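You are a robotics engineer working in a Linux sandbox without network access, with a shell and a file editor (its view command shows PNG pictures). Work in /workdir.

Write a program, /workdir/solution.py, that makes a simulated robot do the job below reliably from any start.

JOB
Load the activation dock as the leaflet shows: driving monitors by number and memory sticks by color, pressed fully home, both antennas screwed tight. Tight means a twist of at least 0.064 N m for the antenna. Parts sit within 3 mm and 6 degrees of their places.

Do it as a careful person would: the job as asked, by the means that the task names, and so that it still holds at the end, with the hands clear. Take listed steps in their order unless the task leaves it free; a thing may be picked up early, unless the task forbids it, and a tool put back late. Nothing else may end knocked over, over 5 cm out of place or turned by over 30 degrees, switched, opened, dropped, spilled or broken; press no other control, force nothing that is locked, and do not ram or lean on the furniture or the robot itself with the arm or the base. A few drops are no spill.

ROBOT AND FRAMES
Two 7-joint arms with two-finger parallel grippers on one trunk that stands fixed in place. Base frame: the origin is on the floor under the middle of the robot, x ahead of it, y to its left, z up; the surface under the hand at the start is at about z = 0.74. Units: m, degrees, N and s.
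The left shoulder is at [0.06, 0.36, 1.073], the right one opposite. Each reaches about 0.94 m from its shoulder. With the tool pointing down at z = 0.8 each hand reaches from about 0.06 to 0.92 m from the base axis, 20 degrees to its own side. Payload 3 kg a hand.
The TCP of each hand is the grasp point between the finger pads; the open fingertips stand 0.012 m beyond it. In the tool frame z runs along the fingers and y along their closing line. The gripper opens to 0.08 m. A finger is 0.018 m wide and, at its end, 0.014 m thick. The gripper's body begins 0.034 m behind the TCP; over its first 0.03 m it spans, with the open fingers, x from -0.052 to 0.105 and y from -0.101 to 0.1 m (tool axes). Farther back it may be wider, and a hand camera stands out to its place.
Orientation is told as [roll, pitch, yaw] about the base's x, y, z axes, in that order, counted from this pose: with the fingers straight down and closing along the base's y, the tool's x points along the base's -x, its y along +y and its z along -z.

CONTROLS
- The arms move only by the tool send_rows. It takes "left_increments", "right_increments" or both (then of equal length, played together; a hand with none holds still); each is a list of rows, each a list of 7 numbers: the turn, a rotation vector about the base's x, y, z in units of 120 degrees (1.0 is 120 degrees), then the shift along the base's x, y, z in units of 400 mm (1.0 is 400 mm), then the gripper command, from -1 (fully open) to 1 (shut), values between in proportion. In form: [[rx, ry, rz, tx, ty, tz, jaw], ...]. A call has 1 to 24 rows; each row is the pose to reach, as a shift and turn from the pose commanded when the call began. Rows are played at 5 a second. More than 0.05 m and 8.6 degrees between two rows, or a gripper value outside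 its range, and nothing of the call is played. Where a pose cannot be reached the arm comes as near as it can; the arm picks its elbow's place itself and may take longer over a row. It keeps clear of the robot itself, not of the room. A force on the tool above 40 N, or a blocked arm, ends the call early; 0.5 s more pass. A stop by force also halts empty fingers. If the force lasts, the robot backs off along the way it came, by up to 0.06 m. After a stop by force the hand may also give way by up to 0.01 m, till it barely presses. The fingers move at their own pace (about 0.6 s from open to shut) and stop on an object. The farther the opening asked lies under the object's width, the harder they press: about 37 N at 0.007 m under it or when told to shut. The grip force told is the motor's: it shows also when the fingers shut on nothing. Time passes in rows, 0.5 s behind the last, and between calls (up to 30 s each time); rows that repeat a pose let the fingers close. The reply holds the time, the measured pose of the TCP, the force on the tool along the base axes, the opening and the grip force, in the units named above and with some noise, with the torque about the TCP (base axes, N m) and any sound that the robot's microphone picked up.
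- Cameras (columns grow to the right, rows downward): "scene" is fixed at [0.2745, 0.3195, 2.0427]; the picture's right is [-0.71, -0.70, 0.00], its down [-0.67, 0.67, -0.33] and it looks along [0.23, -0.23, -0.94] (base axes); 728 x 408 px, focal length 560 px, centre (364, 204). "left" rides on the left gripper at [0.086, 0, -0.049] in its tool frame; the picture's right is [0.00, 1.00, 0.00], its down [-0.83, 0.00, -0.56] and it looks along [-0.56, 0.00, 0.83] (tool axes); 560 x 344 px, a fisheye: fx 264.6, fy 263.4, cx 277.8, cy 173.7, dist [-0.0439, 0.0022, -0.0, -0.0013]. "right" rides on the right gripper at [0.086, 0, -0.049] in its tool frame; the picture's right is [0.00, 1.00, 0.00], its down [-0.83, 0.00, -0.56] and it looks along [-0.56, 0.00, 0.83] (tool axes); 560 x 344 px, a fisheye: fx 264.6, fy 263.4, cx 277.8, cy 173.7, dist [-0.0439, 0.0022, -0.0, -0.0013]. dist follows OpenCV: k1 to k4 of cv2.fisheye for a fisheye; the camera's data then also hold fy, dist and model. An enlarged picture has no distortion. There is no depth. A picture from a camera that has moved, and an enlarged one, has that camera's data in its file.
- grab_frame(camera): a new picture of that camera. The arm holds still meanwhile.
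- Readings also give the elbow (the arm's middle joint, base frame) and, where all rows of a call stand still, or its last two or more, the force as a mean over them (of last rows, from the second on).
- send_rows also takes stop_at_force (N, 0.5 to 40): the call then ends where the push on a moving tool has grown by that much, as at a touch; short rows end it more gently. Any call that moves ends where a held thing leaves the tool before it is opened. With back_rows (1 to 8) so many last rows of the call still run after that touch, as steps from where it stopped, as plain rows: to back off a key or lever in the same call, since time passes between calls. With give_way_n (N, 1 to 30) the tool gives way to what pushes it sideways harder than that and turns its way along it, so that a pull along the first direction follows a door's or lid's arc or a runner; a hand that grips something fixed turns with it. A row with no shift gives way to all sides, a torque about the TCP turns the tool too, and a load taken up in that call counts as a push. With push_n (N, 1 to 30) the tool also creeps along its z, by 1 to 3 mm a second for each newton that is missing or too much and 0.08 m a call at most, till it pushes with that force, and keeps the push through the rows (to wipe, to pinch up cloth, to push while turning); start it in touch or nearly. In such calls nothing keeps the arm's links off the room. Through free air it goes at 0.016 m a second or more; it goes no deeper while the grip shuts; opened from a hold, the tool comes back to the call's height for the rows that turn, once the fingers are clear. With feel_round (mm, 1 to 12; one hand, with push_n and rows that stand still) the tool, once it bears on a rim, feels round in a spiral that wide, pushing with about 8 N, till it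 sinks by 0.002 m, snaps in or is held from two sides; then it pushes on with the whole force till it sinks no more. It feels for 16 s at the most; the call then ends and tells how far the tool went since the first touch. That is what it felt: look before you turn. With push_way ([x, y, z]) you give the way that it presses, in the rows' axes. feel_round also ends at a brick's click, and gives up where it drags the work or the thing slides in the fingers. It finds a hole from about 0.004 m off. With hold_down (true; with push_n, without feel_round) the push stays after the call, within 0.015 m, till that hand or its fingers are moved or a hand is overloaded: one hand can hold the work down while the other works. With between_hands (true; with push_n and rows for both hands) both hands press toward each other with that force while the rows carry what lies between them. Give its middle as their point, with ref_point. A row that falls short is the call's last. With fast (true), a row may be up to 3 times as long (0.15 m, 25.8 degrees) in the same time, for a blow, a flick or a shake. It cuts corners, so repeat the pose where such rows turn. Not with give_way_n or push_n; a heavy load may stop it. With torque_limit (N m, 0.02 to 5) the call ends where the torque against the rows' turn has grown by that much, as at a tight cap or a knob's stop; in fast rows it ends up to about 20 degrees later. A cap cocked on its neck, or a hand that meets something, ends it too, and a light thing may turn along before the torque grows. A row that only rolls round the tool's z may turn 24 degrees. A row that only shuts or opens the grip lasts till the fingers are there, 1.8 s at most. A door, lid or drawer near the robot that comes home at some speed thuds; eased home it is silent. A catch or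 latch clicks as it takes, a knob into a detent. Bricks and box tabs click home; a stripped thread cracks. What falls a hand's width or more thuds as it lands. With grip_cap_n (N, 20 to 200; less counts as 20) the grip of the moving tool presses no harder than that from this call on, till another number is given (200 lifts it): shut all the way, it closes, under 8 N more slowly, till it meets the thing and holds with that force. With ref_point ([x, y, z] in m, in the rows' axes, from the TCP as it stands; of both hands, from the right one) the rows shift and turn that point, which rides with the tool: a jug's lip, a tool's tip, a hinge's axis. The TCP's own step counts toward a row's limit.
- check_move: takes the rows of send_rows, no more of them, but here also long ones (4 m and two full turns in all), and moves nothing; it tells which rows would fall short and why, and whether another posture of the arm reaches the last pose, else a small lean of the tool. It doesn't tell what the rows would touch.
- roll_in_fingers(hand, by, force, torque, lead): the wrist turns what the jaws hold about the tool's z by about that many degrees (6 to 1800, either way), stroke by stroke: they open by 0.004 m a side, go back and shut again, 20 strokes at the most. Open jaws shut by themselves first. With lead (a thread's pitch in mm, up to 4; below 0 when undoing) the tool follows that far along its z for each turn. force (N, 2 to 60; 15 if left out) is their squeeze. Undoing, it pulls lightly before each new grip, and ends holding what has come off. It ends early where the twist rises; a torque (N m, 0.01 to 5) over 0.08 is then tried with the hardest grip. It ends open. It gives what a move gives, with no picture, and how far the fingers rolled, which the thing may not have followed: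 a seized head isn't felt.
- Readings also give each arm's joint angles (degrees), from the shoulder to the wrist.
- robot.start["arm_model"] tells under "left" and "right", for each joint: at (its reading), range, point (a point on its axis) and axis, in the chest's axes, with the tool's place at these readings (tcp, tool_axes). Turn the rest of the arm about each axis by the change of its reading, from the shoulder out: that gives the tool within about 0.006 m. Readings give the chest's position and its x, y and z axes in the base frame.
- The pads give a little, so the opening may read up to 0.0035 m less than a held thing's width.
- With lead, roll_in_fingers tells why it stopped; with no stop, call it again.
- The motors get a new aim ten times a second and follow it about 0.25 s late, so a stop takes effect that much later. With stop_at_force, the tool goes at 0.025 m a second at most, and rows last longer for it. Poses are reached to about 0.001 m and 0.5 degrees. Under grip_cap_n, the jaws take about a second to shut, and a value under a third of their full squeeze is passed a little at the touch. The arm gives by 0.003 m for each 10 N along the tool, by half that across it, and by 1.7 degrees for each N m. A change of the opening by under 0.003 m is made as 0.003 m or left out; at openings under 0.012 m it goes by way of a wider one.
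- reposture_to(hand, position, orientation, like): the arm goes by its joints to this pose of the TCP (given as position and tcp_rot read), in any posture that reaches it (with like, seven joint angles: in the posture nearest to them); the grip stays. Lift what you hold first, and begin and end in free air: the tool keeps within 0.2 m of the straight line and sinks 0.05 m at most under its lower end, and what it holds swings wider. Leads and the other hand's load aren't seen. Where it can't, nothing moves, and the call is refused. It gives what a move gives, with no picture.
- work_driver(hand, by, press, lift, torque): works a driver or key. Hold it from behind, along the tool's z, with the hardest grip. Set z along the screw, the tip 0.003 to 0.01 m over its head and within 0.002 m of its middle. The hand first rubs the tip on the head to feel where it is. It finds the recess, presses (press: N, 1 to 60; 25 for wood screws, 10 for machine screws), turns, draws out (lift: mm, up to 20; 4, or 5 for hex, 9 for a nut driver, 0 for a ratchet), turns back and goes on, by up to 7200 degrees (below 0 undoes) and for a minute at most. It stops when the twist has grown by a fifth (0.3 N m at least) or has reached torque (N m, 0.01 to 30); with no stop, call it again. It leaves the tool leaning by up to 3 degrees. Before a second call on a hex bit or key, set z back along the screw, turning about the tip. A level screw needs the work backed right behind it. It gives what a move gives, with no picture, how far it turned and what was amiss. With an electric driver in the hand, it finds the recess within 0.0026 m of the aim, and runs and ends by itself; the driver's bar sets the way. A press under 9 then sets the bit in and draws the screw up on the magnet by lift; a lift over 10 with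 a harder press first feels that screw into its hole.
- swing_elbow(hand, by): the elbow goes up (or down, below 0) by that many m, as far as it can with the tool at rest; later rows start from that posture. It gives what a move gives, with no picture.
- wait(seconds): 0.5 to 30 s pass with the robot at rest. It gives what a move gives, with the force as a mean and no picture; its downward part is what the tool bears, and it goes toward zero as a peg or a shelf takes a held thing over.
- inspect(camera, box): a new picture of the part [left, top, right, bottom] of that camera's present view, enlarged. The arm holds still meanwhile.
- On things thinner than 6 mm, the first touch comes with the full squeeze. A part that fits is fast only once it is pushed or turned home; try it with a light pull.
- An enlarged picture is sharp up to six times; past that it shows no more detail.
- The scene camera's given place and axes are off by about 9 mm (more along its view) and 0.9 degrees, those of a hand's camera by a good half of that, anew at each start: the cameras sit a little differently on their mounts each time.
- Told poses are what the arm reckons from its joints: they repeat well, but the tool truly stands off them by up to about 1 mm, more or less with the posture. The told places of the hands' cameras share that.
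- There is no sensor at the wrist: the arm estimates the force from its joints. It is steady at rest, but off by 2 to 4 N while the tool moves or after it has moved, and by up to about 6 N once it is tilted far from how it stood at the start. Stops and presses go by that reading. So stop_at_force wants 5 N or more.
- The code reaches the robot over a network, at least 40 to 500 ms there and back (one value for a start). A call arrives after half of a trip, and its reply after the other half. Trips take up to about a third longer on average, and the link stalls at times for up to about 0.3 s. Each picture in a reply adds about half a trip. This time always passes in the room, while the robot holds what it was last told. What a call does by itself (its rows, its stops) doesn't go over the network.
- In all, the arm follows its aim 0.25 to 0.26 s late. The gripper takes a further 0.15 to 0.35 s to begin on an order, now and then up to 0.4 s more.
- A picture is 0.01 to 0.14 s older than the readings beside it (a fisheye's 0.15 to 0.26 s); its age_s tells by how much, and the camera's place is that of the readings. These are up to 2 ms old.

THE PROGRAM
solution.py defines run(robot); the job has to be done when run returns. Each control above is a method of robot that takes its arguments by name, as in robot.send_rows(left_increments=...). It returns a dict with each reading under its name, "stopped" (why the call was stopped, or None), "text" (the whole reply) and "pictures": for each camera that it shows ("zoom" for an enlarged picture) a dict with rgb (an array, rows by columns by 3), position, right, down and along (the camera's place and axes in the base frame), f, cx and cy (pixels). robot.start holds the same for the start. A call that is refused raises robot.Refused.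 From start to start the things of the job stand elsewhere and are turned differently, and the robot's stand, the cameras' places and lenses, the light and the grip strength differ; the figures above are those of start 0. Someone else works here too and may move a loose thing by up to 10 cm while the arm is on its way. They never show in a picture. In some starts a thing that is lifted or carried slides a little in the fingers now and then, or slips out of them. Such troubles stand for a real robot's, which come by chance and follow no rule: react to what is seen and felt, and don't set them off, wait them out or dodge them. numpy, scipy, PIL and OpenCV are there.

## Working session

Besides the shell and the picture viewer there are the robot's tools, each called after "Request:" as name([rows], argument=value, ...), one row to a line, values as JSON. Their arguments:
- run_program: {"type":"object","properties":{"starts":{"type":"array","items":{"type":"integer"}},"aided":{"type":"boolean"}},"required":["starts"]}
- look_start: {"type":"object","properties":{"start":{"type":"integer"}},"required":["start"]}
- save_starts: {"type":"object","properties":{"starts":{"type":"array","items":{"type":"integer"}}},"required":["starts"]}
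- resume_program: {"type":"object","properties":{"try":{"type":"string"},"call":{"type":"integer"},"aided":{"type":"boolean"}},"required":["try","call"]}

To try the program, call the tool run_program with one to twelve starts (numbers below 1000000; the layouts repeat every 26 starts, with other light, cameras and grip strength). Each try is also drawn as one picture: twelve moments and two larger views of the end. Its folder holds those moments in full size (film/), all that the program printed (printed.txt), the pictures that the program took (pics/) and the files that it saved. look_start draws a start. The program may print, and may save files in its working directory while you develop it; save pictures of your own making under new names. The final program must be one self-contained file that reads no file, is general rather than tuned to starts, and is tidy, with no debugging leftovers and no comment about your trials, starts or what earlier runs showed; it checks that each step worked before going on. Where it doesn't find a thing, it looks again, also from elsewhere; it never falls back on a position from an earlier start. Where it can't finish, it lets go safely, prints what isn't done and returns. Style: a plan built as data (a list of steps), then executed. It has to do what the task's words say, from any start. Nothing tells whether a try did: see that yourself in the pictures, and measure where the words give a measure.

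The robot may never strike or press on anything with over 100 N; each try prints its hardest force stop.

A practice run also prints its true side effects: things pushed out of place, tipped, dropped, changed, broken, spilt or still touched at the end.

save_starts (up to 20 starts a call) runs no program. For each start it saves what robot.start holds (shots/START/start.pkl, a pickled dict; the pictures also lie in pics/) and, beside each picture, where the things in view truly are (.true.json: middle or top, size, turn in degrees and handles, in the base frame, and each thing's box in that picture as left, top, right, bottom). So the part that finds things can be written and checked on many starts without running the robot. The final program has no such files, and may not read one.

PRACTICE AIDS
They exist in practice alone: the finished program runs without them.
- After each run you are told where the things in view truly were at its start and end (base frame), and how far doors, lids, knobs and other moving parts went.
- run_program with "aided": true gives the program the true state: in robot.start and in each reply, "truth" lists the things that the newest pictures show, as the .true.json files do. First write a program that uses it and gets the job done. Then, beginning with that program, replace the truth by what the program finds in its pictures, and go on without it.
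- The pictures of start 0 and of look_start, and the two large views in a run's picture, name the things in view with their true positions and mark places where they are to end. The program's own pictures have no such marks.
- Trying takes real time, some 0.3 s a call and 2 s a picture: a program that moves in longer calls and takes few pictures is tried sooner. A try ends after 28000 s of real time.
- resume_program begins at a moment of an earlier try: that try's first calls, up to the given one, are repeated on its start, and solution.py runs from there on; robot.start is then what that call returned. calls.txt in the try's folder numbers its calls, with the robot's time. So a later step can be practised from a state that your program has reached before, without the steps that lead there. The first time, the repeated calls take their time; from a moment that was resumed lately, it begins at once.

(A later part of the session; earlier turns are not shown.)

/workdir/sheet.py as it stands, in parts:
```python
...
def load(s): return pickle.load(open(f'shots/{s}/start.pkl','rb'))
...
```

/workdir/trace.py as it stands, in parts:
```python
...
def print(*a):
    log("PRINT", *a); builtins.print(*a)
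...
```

```bash
cd /workdir && cat > kin.py <<'E'
import numpy as np,pickle
from scipy.spatial.transform import Rotation as R
class Kin:
    def __init__(s,m,chest):
        s.at=np.radians(m['at']); s.rng=np.radians(m['range']); s.p=np.array(m['point'])+chest; s.a=np.array(m['axis'],float); s.a/=np.linalg.norm(s.a,axis=1)[:,None]
        s.T=np.eye(4); s.T[:3,:3]=R.from_matrix(np.array(m['tool_axes']).T).as_matrix(); s.T[:3,3]=np.array(m['tcp'])+chest
        s.K=np.array([np.cross(np.eye(3),a) for a in s.a]); s.K2=s.K@s.K
    def fk(s,q,pts=False):
        d=q-s.at; Rs=np.eye(3)+np.sin(d)[:,None,None]*s.K+(1-np.cos(d))[:,None,None]*s.K2
        M=np.eye(3); t=np.zeros(3); A=np.empty((7,3)); P=np.empty((7,3))
        for i in range(7):
            A[i]=M@s.a[i]; P[i]=M@s.p[i]+t; t=t+M@(s.p[i]-Rs[i]@s.p[i]); M=M@Rs[i]
        T=np.eye(4); T[:3,:3]=M@s.T[:3,:3]; T[:3,3]=M@s.T[:3,3]+t
        J=np.r_[np.cross(A,T[:3,3]-P).T,A.T]
        return (T,J,P) if pts else (T,J)
def err(G,T): return np.r_[G[:3,3]-T[:3,3],R.from_matrix(G[:3,:3]@T[:3,:3].T).as_rotvec()]
def after(T,row):
    G=T.copy(); G[:3,3]+=np.array(row[3:6])*0.4; G[:3,:3]=R.from_rotvec(np.radians(120*np.array(row[:3]))).as_matrix()@T[:3,:3]; return G
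E
cat > t17.py <<'E'
from kin import *
import glob
np.set_printoptions(suppress=True,linewidth=200,precision=1)
D=[]
for f in sorted(glob.glob('runs/023_*/probe.pkl')):
    L=[l for l in pickle.load(open(f,'rb')) if l['kind']!='refused']; k=Kin(L[0]['model'][L[0]['side']],np.array(L[0]['chest']))
    e=[np.linalg.norm(k.fk(np.radians(l['q']))[0][:3,3]-l['pos']) for l in L]
    for a,b in zip(L,L[1:]):
        if b['kind']=='move' and len(b['rows'])<=3: D.append((k,np.radians(a['q']),np.radians(b['q']),b))
    print(f,'fk err',max(e)*1000)
    for l in L:
        if l['kind']=='move' and ('short' in l['text'] or l['stopped']): print('   ',l['q'],l['stopped'],'|',[x for x in l['text'].split('\n') if 'short' in x][:1],l['keys'][3:])
res=[]
for k,q0,q1,b in D:
    qm=(q0+q1)/2; T,J=k.fk(qm); n=np.linalg.svd(J)[2][-1]; dq=q1-q0
    lim=(qm-k.rng.mean(1))/np.ptp(k.rng,axis=1)*2
    res.append((np.degrees(dq@n),np.degrees(np.linalg.norm(dq)),np.abs(lim).max(),*np.degrees(qm)))
res=np.array(res); print(len(res),np.percentile(np.abs(res[:,0]),[50,75,90,95,99]))
for r in res[np.argsort(-np.abs(res[:,0]))][:25]: print(r[:2],'%.2f'%r[2],r[3:])
E
python t17.py
```

```text
runs/023_start10/probe.pkl fk err 1.3415748482663192
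runs/023_start12/probe.pkl fk err 1.386394291284189
    [-144.9  -87.5  105.7   30.   132.3  118.7   67.5] None | ['right hand out of reach, approached as far as the arm can: row 2 (row 2: the arm is stretched; short by 0.003 m and 3.0 degrees)'] ['chest position', 'chest axes', 'truth', 'pictures']
    [ 51.2  72.8 -14.1  26.7 -22.5  99.7 -64.5] None | ['right hand out of reach, approached as far as the arm can: row 3 (row 3: the arm is stretched; short by 0.002 m and 7.0 degrees)'] ['chest position', 'chest axes', 'truth', 'pictures']
runs/023_start23/probe.pkl fk err 1.1581326402109928
runs/023_start24/probe.pkl fk err 1.1344926256274153
runs/023_start3/probe.pkl fk err 1.2072414530941844
runs/023_start9/probe.pkl fk err 1.6031607504759982
521 [0.3 0.7 2.  3.1 6. ]
[57.  84.4] 0.91 [-28.7 -37.2  71.5 153.8 149.2  24.8  62. ]
[-24.4  48.7] 0.68 [ 12.2  67.8  17.7  38.7  -3.  133.6  15. ]
[21.8 38.4] 1.00 [-43.6 -65.1 101.1 143.2 163.7  13.6  91.8]
[-18.8  42.3] 0.67 [ 28.8  66.6  -0.2  38.8 -10.6 134.4 -11.5]
[-9.2 39. ] 0.97 [-61.  -76.9 101.4 134.  159.1  52.1  87.2]
[-6.1 31.8] 0.86 [-100.6  -76.4  104.5   97.8  141.6   94.4   70.6]
[-5.8 38.9] 0.54 [ 57.7  21.2 -18.6 122.6  18.2  16.1 -10.2]
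[-5.6 40.1] 0.92 [-80.9 -75.  101.9 119.8 150.4  78.3  75.9]
[-5.4 62.1] 0.74 [ 30.6  -9.2 -37.  151.9  37.8  29.6 -91.6]
[-5.3 44.8] 0.64 [ 84.9   8.9 -61.9 143.8 -15.3  11.2  42.8]
[ 5.3 24.2] 0.53 [-26.1   8.2  37.4 132.8  -1.9  43.9  41.8]
[-4.9 37.7] 0.56 [ 51.9  16.2 -37.4 133.4  16.5  13.9   2.8]
[ 4.3 25.8] 0.45 [ -9.4  10.8  26.3 127.7  -7.8  49.6   1.8]
[ 4.  26.8] 0.77 [ -11.7   15.7   20.4  120.2   -7.1   51.1 -171.3]
[-3.9 84. ] 0.70 [ 21.   16.8  -3.7 135.2  23.6  -1.2 -19.6]
[-3.8 73.1] 0.64 [ 36.8  18.5   6.1 128.9  27.9   5.1 -36.4]
[ 3.8 26.5] 0.48 [ 54.7  11.  -35.  130.1 -12.7  43.8 -72.7]
[ 3.7 29.7] 0.23 [ 15.3  22.8  15.7 107.7 -10.5  64.6  -9.1]
[-3.5 54.2] 0.84 [ 10.8 -17.  -14.  160.4  49.3  26.7 -94.2]
[ 3.5 71.1] 0.75 [-17.9  -4.5  31.3 152.8  19.2  16.2 -18.9]
[ 3.4 39.4] 0.86 [ -5.3  16.7  41.1 126.1 -50.   39.2  96.4]
[-3.4 18.9] 0.26 [  1.3  21.5  15.3 112.2  -7.6  47.2 -27.6]
[ 3.2 34.6] 0.28 [  0.   19.3  29.9 113.1 -12.2  50.6 -34.6]
[ 3.2 40.4] 0.37 [-11.   11.3  32.1 120.8   4.7  86.1  14.9]
[ 3.2 57.8] 0.46 [ 22.    8.7  10.1 128.8  -9.8  48.  -61.4]
```

```bash
cd /workdir; ls; wc -l src/*.py; cat mk.sh; cat sh.sh; cat src/a_geom.py src/b_model.py
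```

```text
__pycache__
ba.py
body.py
cols.py
data.py
dev.py
docks.json
docks.py
dv.py
ed.py
fitdims.py
harness.py
kin.py
lib0.py
mk.sh
mont.py
pics
resume.py
runs
sh.sh
sheet.py
shots
solution.py
src
start0
state_5.pkl
t1.py
t10.py
t11.py
t12.py
t13.py
t14.py
t15.py
t16.py
t17.py
t2.py
t3.py
t4.py
t5.py
t6.py
t7.py
t8.py
t9.py
tr.py
trace.py
v
  172 src/a_geom.py
  116 src/b_model.py
  314 src/c_vision.py
  212 src/c_vision2.py
  224 src/d_arm.py
  233 src/e_plan.py
  197 src/f_bench.py
  346 src/g_job.py
 1814 total
#!/bin/bash
# mk.sh [extra files] : library + experiments
cat src/*.py $@ > solution.py
python -m py_compile solution.py && python -m pyflakes solution.py 2>/dev/null | head
#!/bin/bash
# sh.sh run [from to] : short trace
sed -e "s/'push_n'/push/; s/{'stop_at_force': 7.0}/low/; s/ Mz=[-0-9.]*//; s/cpu[0-9]*//; s/stopped in row \([0-9]*\) ([a-z]* hand): the force on the tool changed.*/touch/; s/  */ /g" runs/$1/trace.txt | awk -F'[c\\]]' -v a=${2:-0} -v b=${3:-99999} '{n=$2+0} n>=a && n<=b' | cut -c1-${W:-200}
"""Load the activation dock: six driving monitors, two memory sticks, two antennas.

The hand cameras are calibrated on the dock. Every part is found by fitting its shape to
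close-up pictures, and every grasp is chosen for reach and for clearance from all known things.
Lengths are in metres, angles in degrees, poses are 4 x 4 matrices in the base frame.
"""
import itertools
from dataclasses import dataclass

import cv2
import numpy as np
from scipy.spatial import ConvexHull
from scipy.spatial.transform import Rotation


class Trouble(Exception):
    """A step did not work out; it may be tried again."""


# ---------------------------------------------------------------- geometry

MM = 0.001
X, Y, Z = np.eye(3)


def unit(v):
    return v / np.maximum(np.linalg.norm(v, axis=-1, keepdims=True), 1e-12)


def turn(axis, degrees):
    return Rotation.from_rotvec(unit(np.asarray(axis, float)) * np.radians(degrees)).as_matrix()


def pose(position=(0, 0, 0), rotation=np.eye(3)):
    result = np.eye(4)
    result[:3, :3], result[:3, 3] = rotation, position
    return result


def inverse(frame):
    return pose(-frame[:3, :3].T @ frame[:3, 3], frame[:3, :3].T)


def apply(frame, points):
    return np.asarray(points, float) @ frame[:3, :3].T + frame[:3, 3]


def shifted(frame, shift):
    return pose(frame[:3, 3] + shift, frame[:3, :3])


def turned(frame, axis, degrees, about=None):
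    """The frame turned about a base-frame axis through its origin, or through `about`."""
    about = frame[:3, 3] if about is None else about
    rotation = turn(axis, degrees)
    return pose(about + rotation @ (frame[:3, 3] - about), rotation @ frame[:3, :3])


def nudged(frame, step):
    """The frame after a small shift (step[:3]) and turn (step[3:], radians) about its origin."""
    return pose(frame[:3, 3] + step[:3], Rotation.from_rotvec(step[3:]).as_matrix() @ frame[:3, :3])


def difference(frame, reference):
    """The step that nudges `reference` onto `frame`."""
    rotation = Rotation.from_matrix(frame[:3, :3] @ reference[:3, :3].T)
    return np.r_[frame[:3, 3] - reference[:3, 3], rotation.as_rotvec()]


def gap(frame, reference):
    """Distance and angle between two poses."""
    step = difference(frame, reference)
    return np.linalg.norm(step[:3]), np.degrees(np.linalg.norm(step[3:]))


def angle_between(a, b):
    return np.degrees(np.arccos(np.clip(unit(a) @ unit(b), -1, 1)))


def heading(v):
    return np.degrees(np.arctan2(v[1], v[0]))


def wrapped(degrees):
    return (degrees + 180) % 360 - 180


def dot(a, b):
    return (a * b).sum(axis=-1, keepdims=True)


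def facing(direction):
    """A rotation whose z lies along the direction."""
    along = unit(direction)
    across = unit(np.cross(along, np.eye(3)[np.argmin(np.abs(along))]))
    return np.array([across, np.cross(along, across), along]).T


def cube(centre, half):
    return centre + np.array(half) * np.array(list(itertools.product((-1, 1), repeat=3)))


def flat_pose(x, y, z, yaw):
    return pose((x, y, z), turn(Z, yaw))


def raised(frame, height):
    """The frame lifted to at least this height."""
    return shifted(frame, max(0, height - frame[2, 3]) * Z)


class Piece:
    """A convex solid: the hull of some corners (given in mm), rounded off by a radius."""

    def __init__(self, corners, radius=0.0, colour=None):
        self.corners = np.array(corners, float) * MM
        self.radius = radius * MM
        self.colour = colour
        self.planes = np.unique(ConvexHull(self.corners).equations.round(7), axis=0)
        self.planes[:, 3] -= self.radius
        self.middle = self.corners.mean(axis=0)
        self.extremes = self.corners + self.radius * np.sign(self.corners - self.middle)
        self.size = np.linalg.norm(self.extremes - self.middle, axis=1).max()

    def distance(self, points):
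        """How far each point lies outside (a lower bound; below 0 inside)."""
        return (points @ self.planes[:, :3].T + self.planes[:, 3]).max(axis=-1)

    def surface(self, spacing):
        """Points spread over the surface."""
        low, high = self.extremes.min(axis=0), self.extremes.max(axis=0)
        axes = [np.linspace(a, b, int(np.ceil((b - a) / spacing)) + 1) for a, b in zip(low, high)]
        points = np.stack(np.meshgrid(*axes), axis=-1).reshape(-1, 3)
        heights = points @ self.planes[:, :3].T + self.planes[:, 3]
        distance = heights.max(axis=1, keepdims=True)
        points = points - distance * self.planes[heights.argmax(axis=1), :3]
        return points[np.abs(distance[:, 0]) < 0.5 * spacing]

    def crossing(self, eye, points, margin=0.0):
        """Where the rays from the eye to the points enter, in ray lengths; inf where they miss."""
        height = self.planes[:, :3] @ eye + self.planes[:, 3] - margin
        slope = (points - eye) @ self.planes[:, :3].T
        at = -height / np.where(np.abs(slope) < 1e-12, 1e-12, slope)
        enter = np.where(slope < 0, at, -np.inf).max(axis=1)
        leave = np.where(slope >= 0, at, np.inf).min(axis=1)
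        return np.where((enter < leave) & (leave > 0), enter, np.inf)

    def outline(self, eye, spacing):
        """Points along the silhouette seen from the eye, with their outward normals."""
        local = (self.corners - eye) @ facing(self.middle - eye)
        flat = (1000 * local[:, :2] / local[:, 2:]).astype(np.float32)
        ring = self.corners[cv2.convexHull(flat, returnPoints=False)[:, 0]]
        points, normals = [np.empty((0, 3))], [np.empty((0, 3))]
        for a, b in zip(ring, np.roll(ring, -1, axis=0)):
            normal = np.cross(a - eye, b - eye)
            count = int(round(np.linalg.norm(normal) / np.linalg.norm(a - eye) / spacing))
            normal = unit(normal) * np.sign(normal @ (a - self.middle))
            share = (np.arange(count)[:, None] + 0.5) / max(count, 1)
            points.append(a + share * (b - a) + self.radius * normal)
            normals.append(np.tile(normal, (count, 1)))
        return np.vstack(points), np.vstack(normals)


def block(xs, ys, zs, radius=0.0, colour=None):
    spans = [(low + radius, high - radius) for low, high in (xs, ys, zs)]
    return Piece(list(itertools.product(*spans)), radius, colour)


def lathe(levels, colour=None, sides=16):
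    """A solid of revolution about z from (z, radius) pairs."""
    angles = np.arange(sides) * 2 * np.pi / sides
    return Piece([(r * np.cos(a), r * np.sin(a), z) for z, r in levels for a in angles], 0, colour)


# ---------------------------------------------------------------- the things

TABLE = 0.74
DOCK_HEIGHT = 0.034
HOLDER_HEIGHT = 0.020
PLUG_DEPTH = 0.012

# Hue, its tolerance (degrees) and the least saturation, after balancing on the dock's white.
COLOURS = {"red": (0, 11, 0.42), "orange": (22, 11, 0.60), "yellow": (47, 11, 0.42),
           "green": (126, 28, 0.22), "blue": (220, 16, 0.28), "purple": (280, 32, 0.19),
           "pink": (336, 17, 0.34), "wood": (30, 11, 0.29), "gold": (43, 11, 0.50)}


def obd_plug():
    corners = [(side * (half - inset), y - np.sign(y) * inset, z) for side in (-1, 1)
               for half, y in ((19, -8), (15, 8)) for z, inset in ((-8, 0), (-18.7, 0), (-20, 0.9))]
    return Piece(corners, 0, "black")


@dataclass(eq=False)
class Part:
    """A thing to be fitted. Its z points up when it is home; its plug or nut is at the bottom."""

    name: str
    shape: list
    core: tuple          # opposite corners (mm) of the region that the pads should press on
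    grips: tuple         # (closing axis, width, drawback)
    seat: float          # height of its origin over the dock when it is home
    number: int = None
    round: bool = False
    pose: np.ndarray = None
    home: np.ndarray = None
    tight: bool = False

    @property
    def corners(self):
        return np.vstack([piece.extremes for piece in self.shape])

    @property
    def centre(self):
        return self.pose[:3, 3]


def monitor(number, colour):
    """x runs along its length, y towards the narrow side of the plug and the top of its number."""
    shape = [block((-23, 23), (-12, 12), (-2, 20), 3, colour),
             block((-23, 23), (-12, 12), (-8, -2), 0.7, "black"), obd_plug()]
    return Part(f"monitor {number}", shape, ((-20, -9, -6), (20, 9, 17)),
                ((Y, 0.024, 0), (X, 0.046, 0.3), (Z, 0.040, 0.6)), 0.008, number)


def stick(colour):
    shape = [block((-9.5, 9.5), (-4.5, 4.5), (-13, 25), 2, colour),
             block((-6, 6), (-2.25, 2.25), (-25, -13))]
    return Part(f"{colour} stick", shape, ((-8, -3, -11), (8, 3, 23)),
                ((Y, 0.009, 0), (X, 0.019, 0.2)), 0.013)


def antenna(name):
    shape = [lathe([(-21, 6.4), (9, 6.5), (29.6, 4.7), (31, 3.4)], "black"),
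             lathe([(-31, 6.1), (-21, 6.1)], "gold")]
    return Part(name, shape, ((-3, -3, -16), (3, 3, 14)), ((Y, 0.013, 0),), 0.033, round=True)


HOLDER_SHAPE = [block((-53, 53), (-90, 90), (-10, 10), 0, "wood")]

# The dock's origin is on its top face, amid the sockets; x runs right and y back.
SOCKETS = {1: (-70, 33), 2: (0, 33), 3: (70, 33), 4: (-70, -33), 5: (0, -33), 6: (70, -33)}
PORTS = {"purple": (-128, -33), "pink": (128, -33)}
STUDS = {"left": (-128, 43), "right": (128, 43)}
DOCK_SHAPE = [block((-150, 150), (-72, 68), (-34, 0))]
DOCK_SHAPE += [block((x - 12, x + 12), ys, (-34, -30), 0, "black")
               for x in (-112, 112) for ys in ((-96, -72), (68, 92))]
DOCK_SHAPE += [block((x - 5, x + 5), (y - 5, y + 5), (0, 12)) for x, y in STUDS.values()]


def rectangle(x, y, half_x, half_y):
    return [(x - half_x, y - half_y), (x + half_x, y - half_y),
            (x + half_x, y + half_y), (x - half_x, y + half_y)]


def dock_marks():
    """The dock's printed frames and its openings: (corners anticlockwise in mm, colour)."""
    marks = []
    for x, y in SOCKETS.values():
        marks.append((rectangle(x, y, 26.1, 15.1), "white"))
        marks.append(([(x - 20.2, y - 9), (x + 20.2, y - 9), (x + 15.7, y + 9), (x - 15.7, y + 9)],
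                      "black"))
    for colour, (x, y) in PORTS.items():
        marks.append((rectangle(x, y, 13, 9), colour))
    return marks


DOCK_MARKS = dock_marks()
DOCK_PRINT = [Piece([(x, y, z) for x, y in corners for z in (-1, 0)], 0, colour)
              for corners, colour in DOCK_MARKS]

# The leaflet's origin is the middle of its foot; it leans back along y.
LEAFLET_SHAPE = [Piece([(x, y, z) for x in (-210, 210) for y, z in ((0, 0), (193, 265), (193, 0))],
                       0, "white")]

# Another job's things stand to the right of the work area; the hands stay above them.
NEIGHBOUR_SHAPE = [block((385, 800), (-260, 300), (-34, 30))]

# The gripper in the tool frame. A finger's y counts outwards from its pad.
FINGER = [block((-10.3, 10.3), (0, 14.5), (-3, 12.4)),
          Piece([(x, y, z) for x in (-11, 11)
                 for y, z in ((0, -3), (14.5, -3), (26.5, -25), (26.5, -34), (0, -34))])]
PALM = [Piece([(x, y, z) for y in (-101, 101) for half, z in ((21, -34), (31, -60), (31, -100))
               for x in (-half, half)]),
        block((-53, -20), (-20, 20), (-84, -44))]
HAND = PALM + [Piece([(x, y, z) for y in (-28, 28)
                      for x, z in ((20, -60), (78, -43), (99, -49), (112, -69), (100, -105), (20, -105))]),
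               lathe([(-270, 62), (-130, 58), (-100, 46)], sides=8)]
```

```bash
cd /workdir; cat src/d_arm.py; cat kin.py
```

```text
# ---------------------------------------------------------------- the arms

DOWN = np.diag([-1.0, 1.0, -1.0])
OPEN = 0.080
TOUCH = 7.0
GIVE = np.array([0.2, 0.2, 0.38]) * MM      # how far the arm gives for each newton
PUSHES = (15, 22, 30, 30, 36, 37)            # N, one after the other until a plug snaps home
ROW_SHIFT, ROW_TURN, MOST_ROWS = 0.046, 8.2, 24
UPPER_ARM, FOREARM, FOREARM_KINK, WRIST_OFFSET, HAND_LENGTH = 0.327, 0.393, 12.1, 0.088, 0.207


def tool_pose(position, yaw=0.0, pitch=0.0, roll=0.0):
    """A tool pose; a pitch above 0 raises the camera's side."""
    rotation = Rotation.from_euler("xyz", (roll, pitch, yaw), degrees=True).as_matrix()
    return pose(position, rotation @ DOWN)


def tool_angles(tool):
    """Yaw, pitch and roll."""
    return Rotation.from_matrix(tool[:3, :3] @ DOWN).as_euler("xyz", degrees=True)[::-1]


def tilt(tools):
    """How far the fingers point from straight down."""
    return np.degrees(np.arccos(np.clip(-tools[..., 2, 2], -1, 1)))


class Arm:
    """One arm with its gripper and camera."""

    def __init__(self, robot, side, readings):
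        self.robot, self.side, self.readings = robot, side, readings
        self.sign = 1 if side == "left" else -1
        self.shoulder = np.array([0.06, 0.36 * self.sign, 1.073])
        self.lens = robot.start["pictures"][side]
        self.white, self.mount, self.shift = 180.0, np.eye(4), np.zeros(3)
        self.opening = OPEN
        self.offsets = [View(self.lens).tool[:3, 3] - self.reading("position")]

    def call(self, control, **arguments):
        try:
            reply = getattr(self.robot, control)(**arguments)
        except self.robot.Refused as refusal:
            raise Trouble(f"{control} was refused: {refusal}") from refusal
        self.readings.update(reply)
        return reply

    def reading(self, name):
        return np.array(self.readings[f"{self.side}_{name}"], float)

    @property
    def tool(self):
        """The tool's pose, told so that it agrees with the camera's."""
        position = self.reading("position") + np.mean(self.offsets[-12:], axis=0) + self.shift
        return tool_pose(position, *self.reading("tcp_rot")[::-1])

    @property
    def width(self):
        return float(self.reading("width"))

    @property
    def force(self):
        return self.reading("ft_force")

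    @property
    def holding(self):
        return self.reading("grasp_force") > 8 and self.width > 4 * MM

    # -- reach

    def posture(self, tools):
        """For poses reached with the elbow up: the wrist's place and its three joint angles.

        The last angle is counted from the middle of its range.
        """
        way = tools[..., :3, 2]
        flange = tools[..., :3, 3] - HAND_LENGTH * way - self.shoulder
        offset = unit(flange * (1, 1, 0))
        for _ in range(4):
            span = flange - WRIST_OFFSET * offset
            length = np.linalg.norm(span, axis=-1, keepdims=True)
            lean = np.arccos(np.clip((length ** 2 + FOREARM ** 2 - UPPER_ARM ** 2)
                                     / (2 * length * FOREARM), -1, 1)) + np.radians(FOREARM_KINK)
            hinge = unit(np.cross(Z, span))
            forearm = np.cos(lean) * unit(span) + np.sin(lean) * np.cross(hinge, unit(span))
            wrist_hinge = unit(np.cross(forearm, way))
            branch = np.where(dot(wrist_hinge, hinge) < -0.7, -1, 1)
            wrist_hinge = wrist_hinge * branch
            offset = np.cross(way, wrist_hinge)
        roll, bend = np.degrees(np.arccos(np.clip(
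            [dot(wrist_hinge, hinge)[..., 0], dot(forearm, way)[..., 0]], -1, 1)))
        twist = np.degrees(np.arctan2(dot(-offset, tools[..., :3, 1]), dot(-offset, tools[..., :3, 0])))
        return span, roll, bend * branch[..., 0], wrapped(twist[..., 0] + 45 * self.sign)

    def strain(self, tools):
        """0 for a comfortable pose, 1 and more for one that is out of reach."""
        span, roll, bend, twist = self.posture(tools)
        stretch = np.linalg.norm(span, axis=-1)
        return np.maximum(0, np.max([(stretch - 0.66) / 0.052, (0.30 - stretch) / 0.05, (roll - 100) / 50,
                                     (25 - bend) / 40, (np.abs(twist) - 125) / 30], axis=0))

    def within_reach(self, tool):
        """The pose, drawn towards the shoulder as far as need be."""
        inward = unit((self.shoulder - tool[:3, 3]) * (1, 1, 0))
        while np.linalg.norm(self.posture(tool)[0]) > 0.69:
            tool = shifted(tool, 0.01 * inward)
        return tool

    def reaches(self, stops):
        """Asks the robot whether it can go through the poses."""
        waypoints = [self.line(start, end) for start, end in zip((self.tool, *stops), stops)]
        step = 1 + sum(map(len, waypoints)) // (MOST_ROWS - len(stops))
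        rows = self.rows([point for leg in waypoints for point in leg[::-step][::-1]])
        try:
            return "short" not in self.call("check_move", **{f"{self.side}_increments": rows})["text"]
        except Trouble:
            return False

    # -- moving

    def rows(self, waypoints):
        jaw = float(np.clip(1 - 2 * self.opening / OPEN, -1, 1))
        steps = (difference(point, self.tool) for point in waypoints)
        return [[*map(float, np.degrees(step[3:]) / 120), *map(float, step[:3] / 0.4), jaw]
                for step in steps]

    def follow(self, waypoints, **options):
        """Plays waypoints; returns why the robot stopped early, if it did."""
        for first in range(0, len(waypoints), MOST_ROWS):
            rows = self.rows(waypoints[first:first + MOST_ROWS])
            stopped = self.call("send_rows", **{f"{self.side}_increments": rows}, **options)["stopped"]
            if stopped:
                return stopped
        return None

    def line(self, start, end, pace=1.0):
        """Waypoints along a straight line; the hand turns the way round that its wrist allows."""
        first, last = tool_angles(start), tool_angles(end)
        swing = self.posture(end)[3] - self.posture(start)[3]
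        last[0] = first[0] + swing + wrapped(last[0] - first[0] - swing)
        shift = end[:3, 3] - start[:3, 3]
        count = int(np.ceil(max(np.linalg.norm(shift) / (ROW_SHIFT * pace),
                                np.linalg.norm(last - first) / ROW_TURN, 1e-6)))
        return [tool_pose(start[:3, 3] + share * shift, *(first + share * (last - first)))
                for share in np.arange(1, count + 1) / count]

    def move(self, *stops, pace=1.0):
        """Goes through the poses in straight lines and comes to rest."""
        waypoints = []
        for start, end in zip((self.tool, *stops), stops):
            waypoints += self.line(start, end, pace)
        stopped = self.follow(waypoints + [stops[-1]] * 2)
        if not stopped and gap(self.tool, stops[-1])[0] > 3 * MM:
            stopped = self.follow(self.line(self.tool, stops[-1], pace) + [stops[-1]] * 2)
        distance, angle = gap(self.tool, stops[-1])
        if stopped or distance > 8 * MM or angle > 3:
            raise Trouble(f"the {self.side} arm fell short by {distance / MM:.0f} mm and "
                          f"{angle:.0f} degrees ({stopped or 'out of reach'})")

    def settle(self, target):
        """Takes out what is left of the way to a pose."""
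        for _ in range(3):
            distance, angle = gap(self.tool, target)
            if distance < 0.4 * MM and angle < 0.4:
                return
            self.follow(self.line(self.tool, target))

    def lower(self, target):
        """Goes down to a pose unless it touches something first; returns the height that is left."""
        stopped = self.follow(self.line(self.tool, target, 0.5), stop_at_force=TOUCH)
        if stopped and "force" not in stopped:
            raise Trouble(f"the {self.side} arm stopped ({stopped})")
        return self.tool[2, 3] - target[2, 3]

    def press(self, force, rest, **options):
        """Pushes straight down, giving way to any side load; returns whether something snapped."""
        load = self.force - rest
        aside = np.clip(load * (1, 1, 0), -10, 10) * GIVE * (load[2] > TOUCH)
        if force <= 30:
            self.follow([shifted(self.tool, aside)] * 10, push_n=force, push_way=[0, 0, -1], **options)
        else:
            self.follow([shifted(self.tool, aside - min(force - self.force[2], 9) * GIVE * Z)] * 5)
        return "snap" in self.readings["text"]

    def push_home(self, rest):
        for force in PUSHES:
            if self.press(force, rest):
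                return

    def ease(self, rest):
        """Backs off until the force on the tool is about that of rest."""
        for _ in range(4):
            if np.abs(self.force - rest).max() < 4:
                return
            self.follow([shifted(self.tool, (self.force - rest) * GIVE)])

    def set_opening(self, opening, **options):
        self.opening = opening
        self.follow([self.tool], **options)

    # -- looking

    def snap(self):
        """The camera's whole view."""
        return self.view_of(self.call("grab_frame", camera=self.side)["pictures"][self.side])

    def zoom(self, points):
        """An enlarged view that takes in the points."""
        camera = self.tool @ CAMERA @ self.mount
        pixels = project(self.lens, apply(inverse(camera), points))
        size = np.array(self.lens["rgb"].shape[1::-1])
        half = np.maximum(np.ptp(pixels, axis=0) / 2, 40)
        middle = np.clip((pixels.min(axis=0) + pixels.max(axis=0)) / 2, 40, size - 40)
        box = np.r_[np.maximum(middle - half, 0), np.minimum(middle + half, size)]
        reply = self.call("inspect", camera=self.side, box=[int(round(edge)) for edge in box])
        return self.view_of(reply["pictures"]["zoom"])

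    def view_of(self, picture):
        view = View(picture, self.width)
        self.offsets.append(view.tool[:3, 3] - self.reading("position"))
        view.adjust(self.white, self.mount, self.shift)
        return view
import numpy as np,pickle
from scipy.spatial.transform import Rotation as R
class Kin:
    def __init__(s,m,chest):
        s.at=np.radians(m['at']); s.rng=np.radians(m['range']); s.p=np.array(m['point'])+chest; s.a=np.array(m['axis'],float); s.a/=np.linalg.norm(s.a,axis=1)[:,None]
        s.T=np.eye(4); s.T[:3,:3]=R.from_matrix(np.array(m['tool_axes']).T).as_matrix(); s.T[:3,3]=np.array(m['tcp'])+chest
        s.K=np.array([np.cross(np.eye(3),a) for a in s.a]); s.K2=s.K@s.K
    def fk(s,q,pts=False):
        d=q-s.at; Rs=np.eye(3)+np.sin(d)[:,None,None]*s.K+(1-np.cos(d))[:,None,None]*s.K2
        M=np.eye(3); t=np.zeros(3); A=np.empty((7,3)); P=np.empty((7,3))
        for i in range(7):
            A[i]=M@s.a[i]; P[i]=M@s.p[i]+t; t=t+M@(s.p[i]-Rs[i]@s.p[i]); M=M@Rs[i]
        T=np.eye(4); T[:3,:3]=M@s.T[:3,:3]; T[:3,3]=M@s.T[:3,3]+t
        J=np.r_[np.cross(A,T[:3,3]-P).T,A.T]
        return (T,J,P) if pts else (T,J)
def err(G,T): return np.r_[G[:3,3]-T[:3,3],R.from_matrix(G[:3,:3]@T[:3,:3].T).as_rotvec()]
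def after(T,row):
    G=T.copy(); G[:3,3]+=np.array(row[3:6])*0.4; G[:3,:3]=R.from_rotvec(np.radians(120*np.array(row[:3]))).as_matrix()@T[:3,:3]; return G
```

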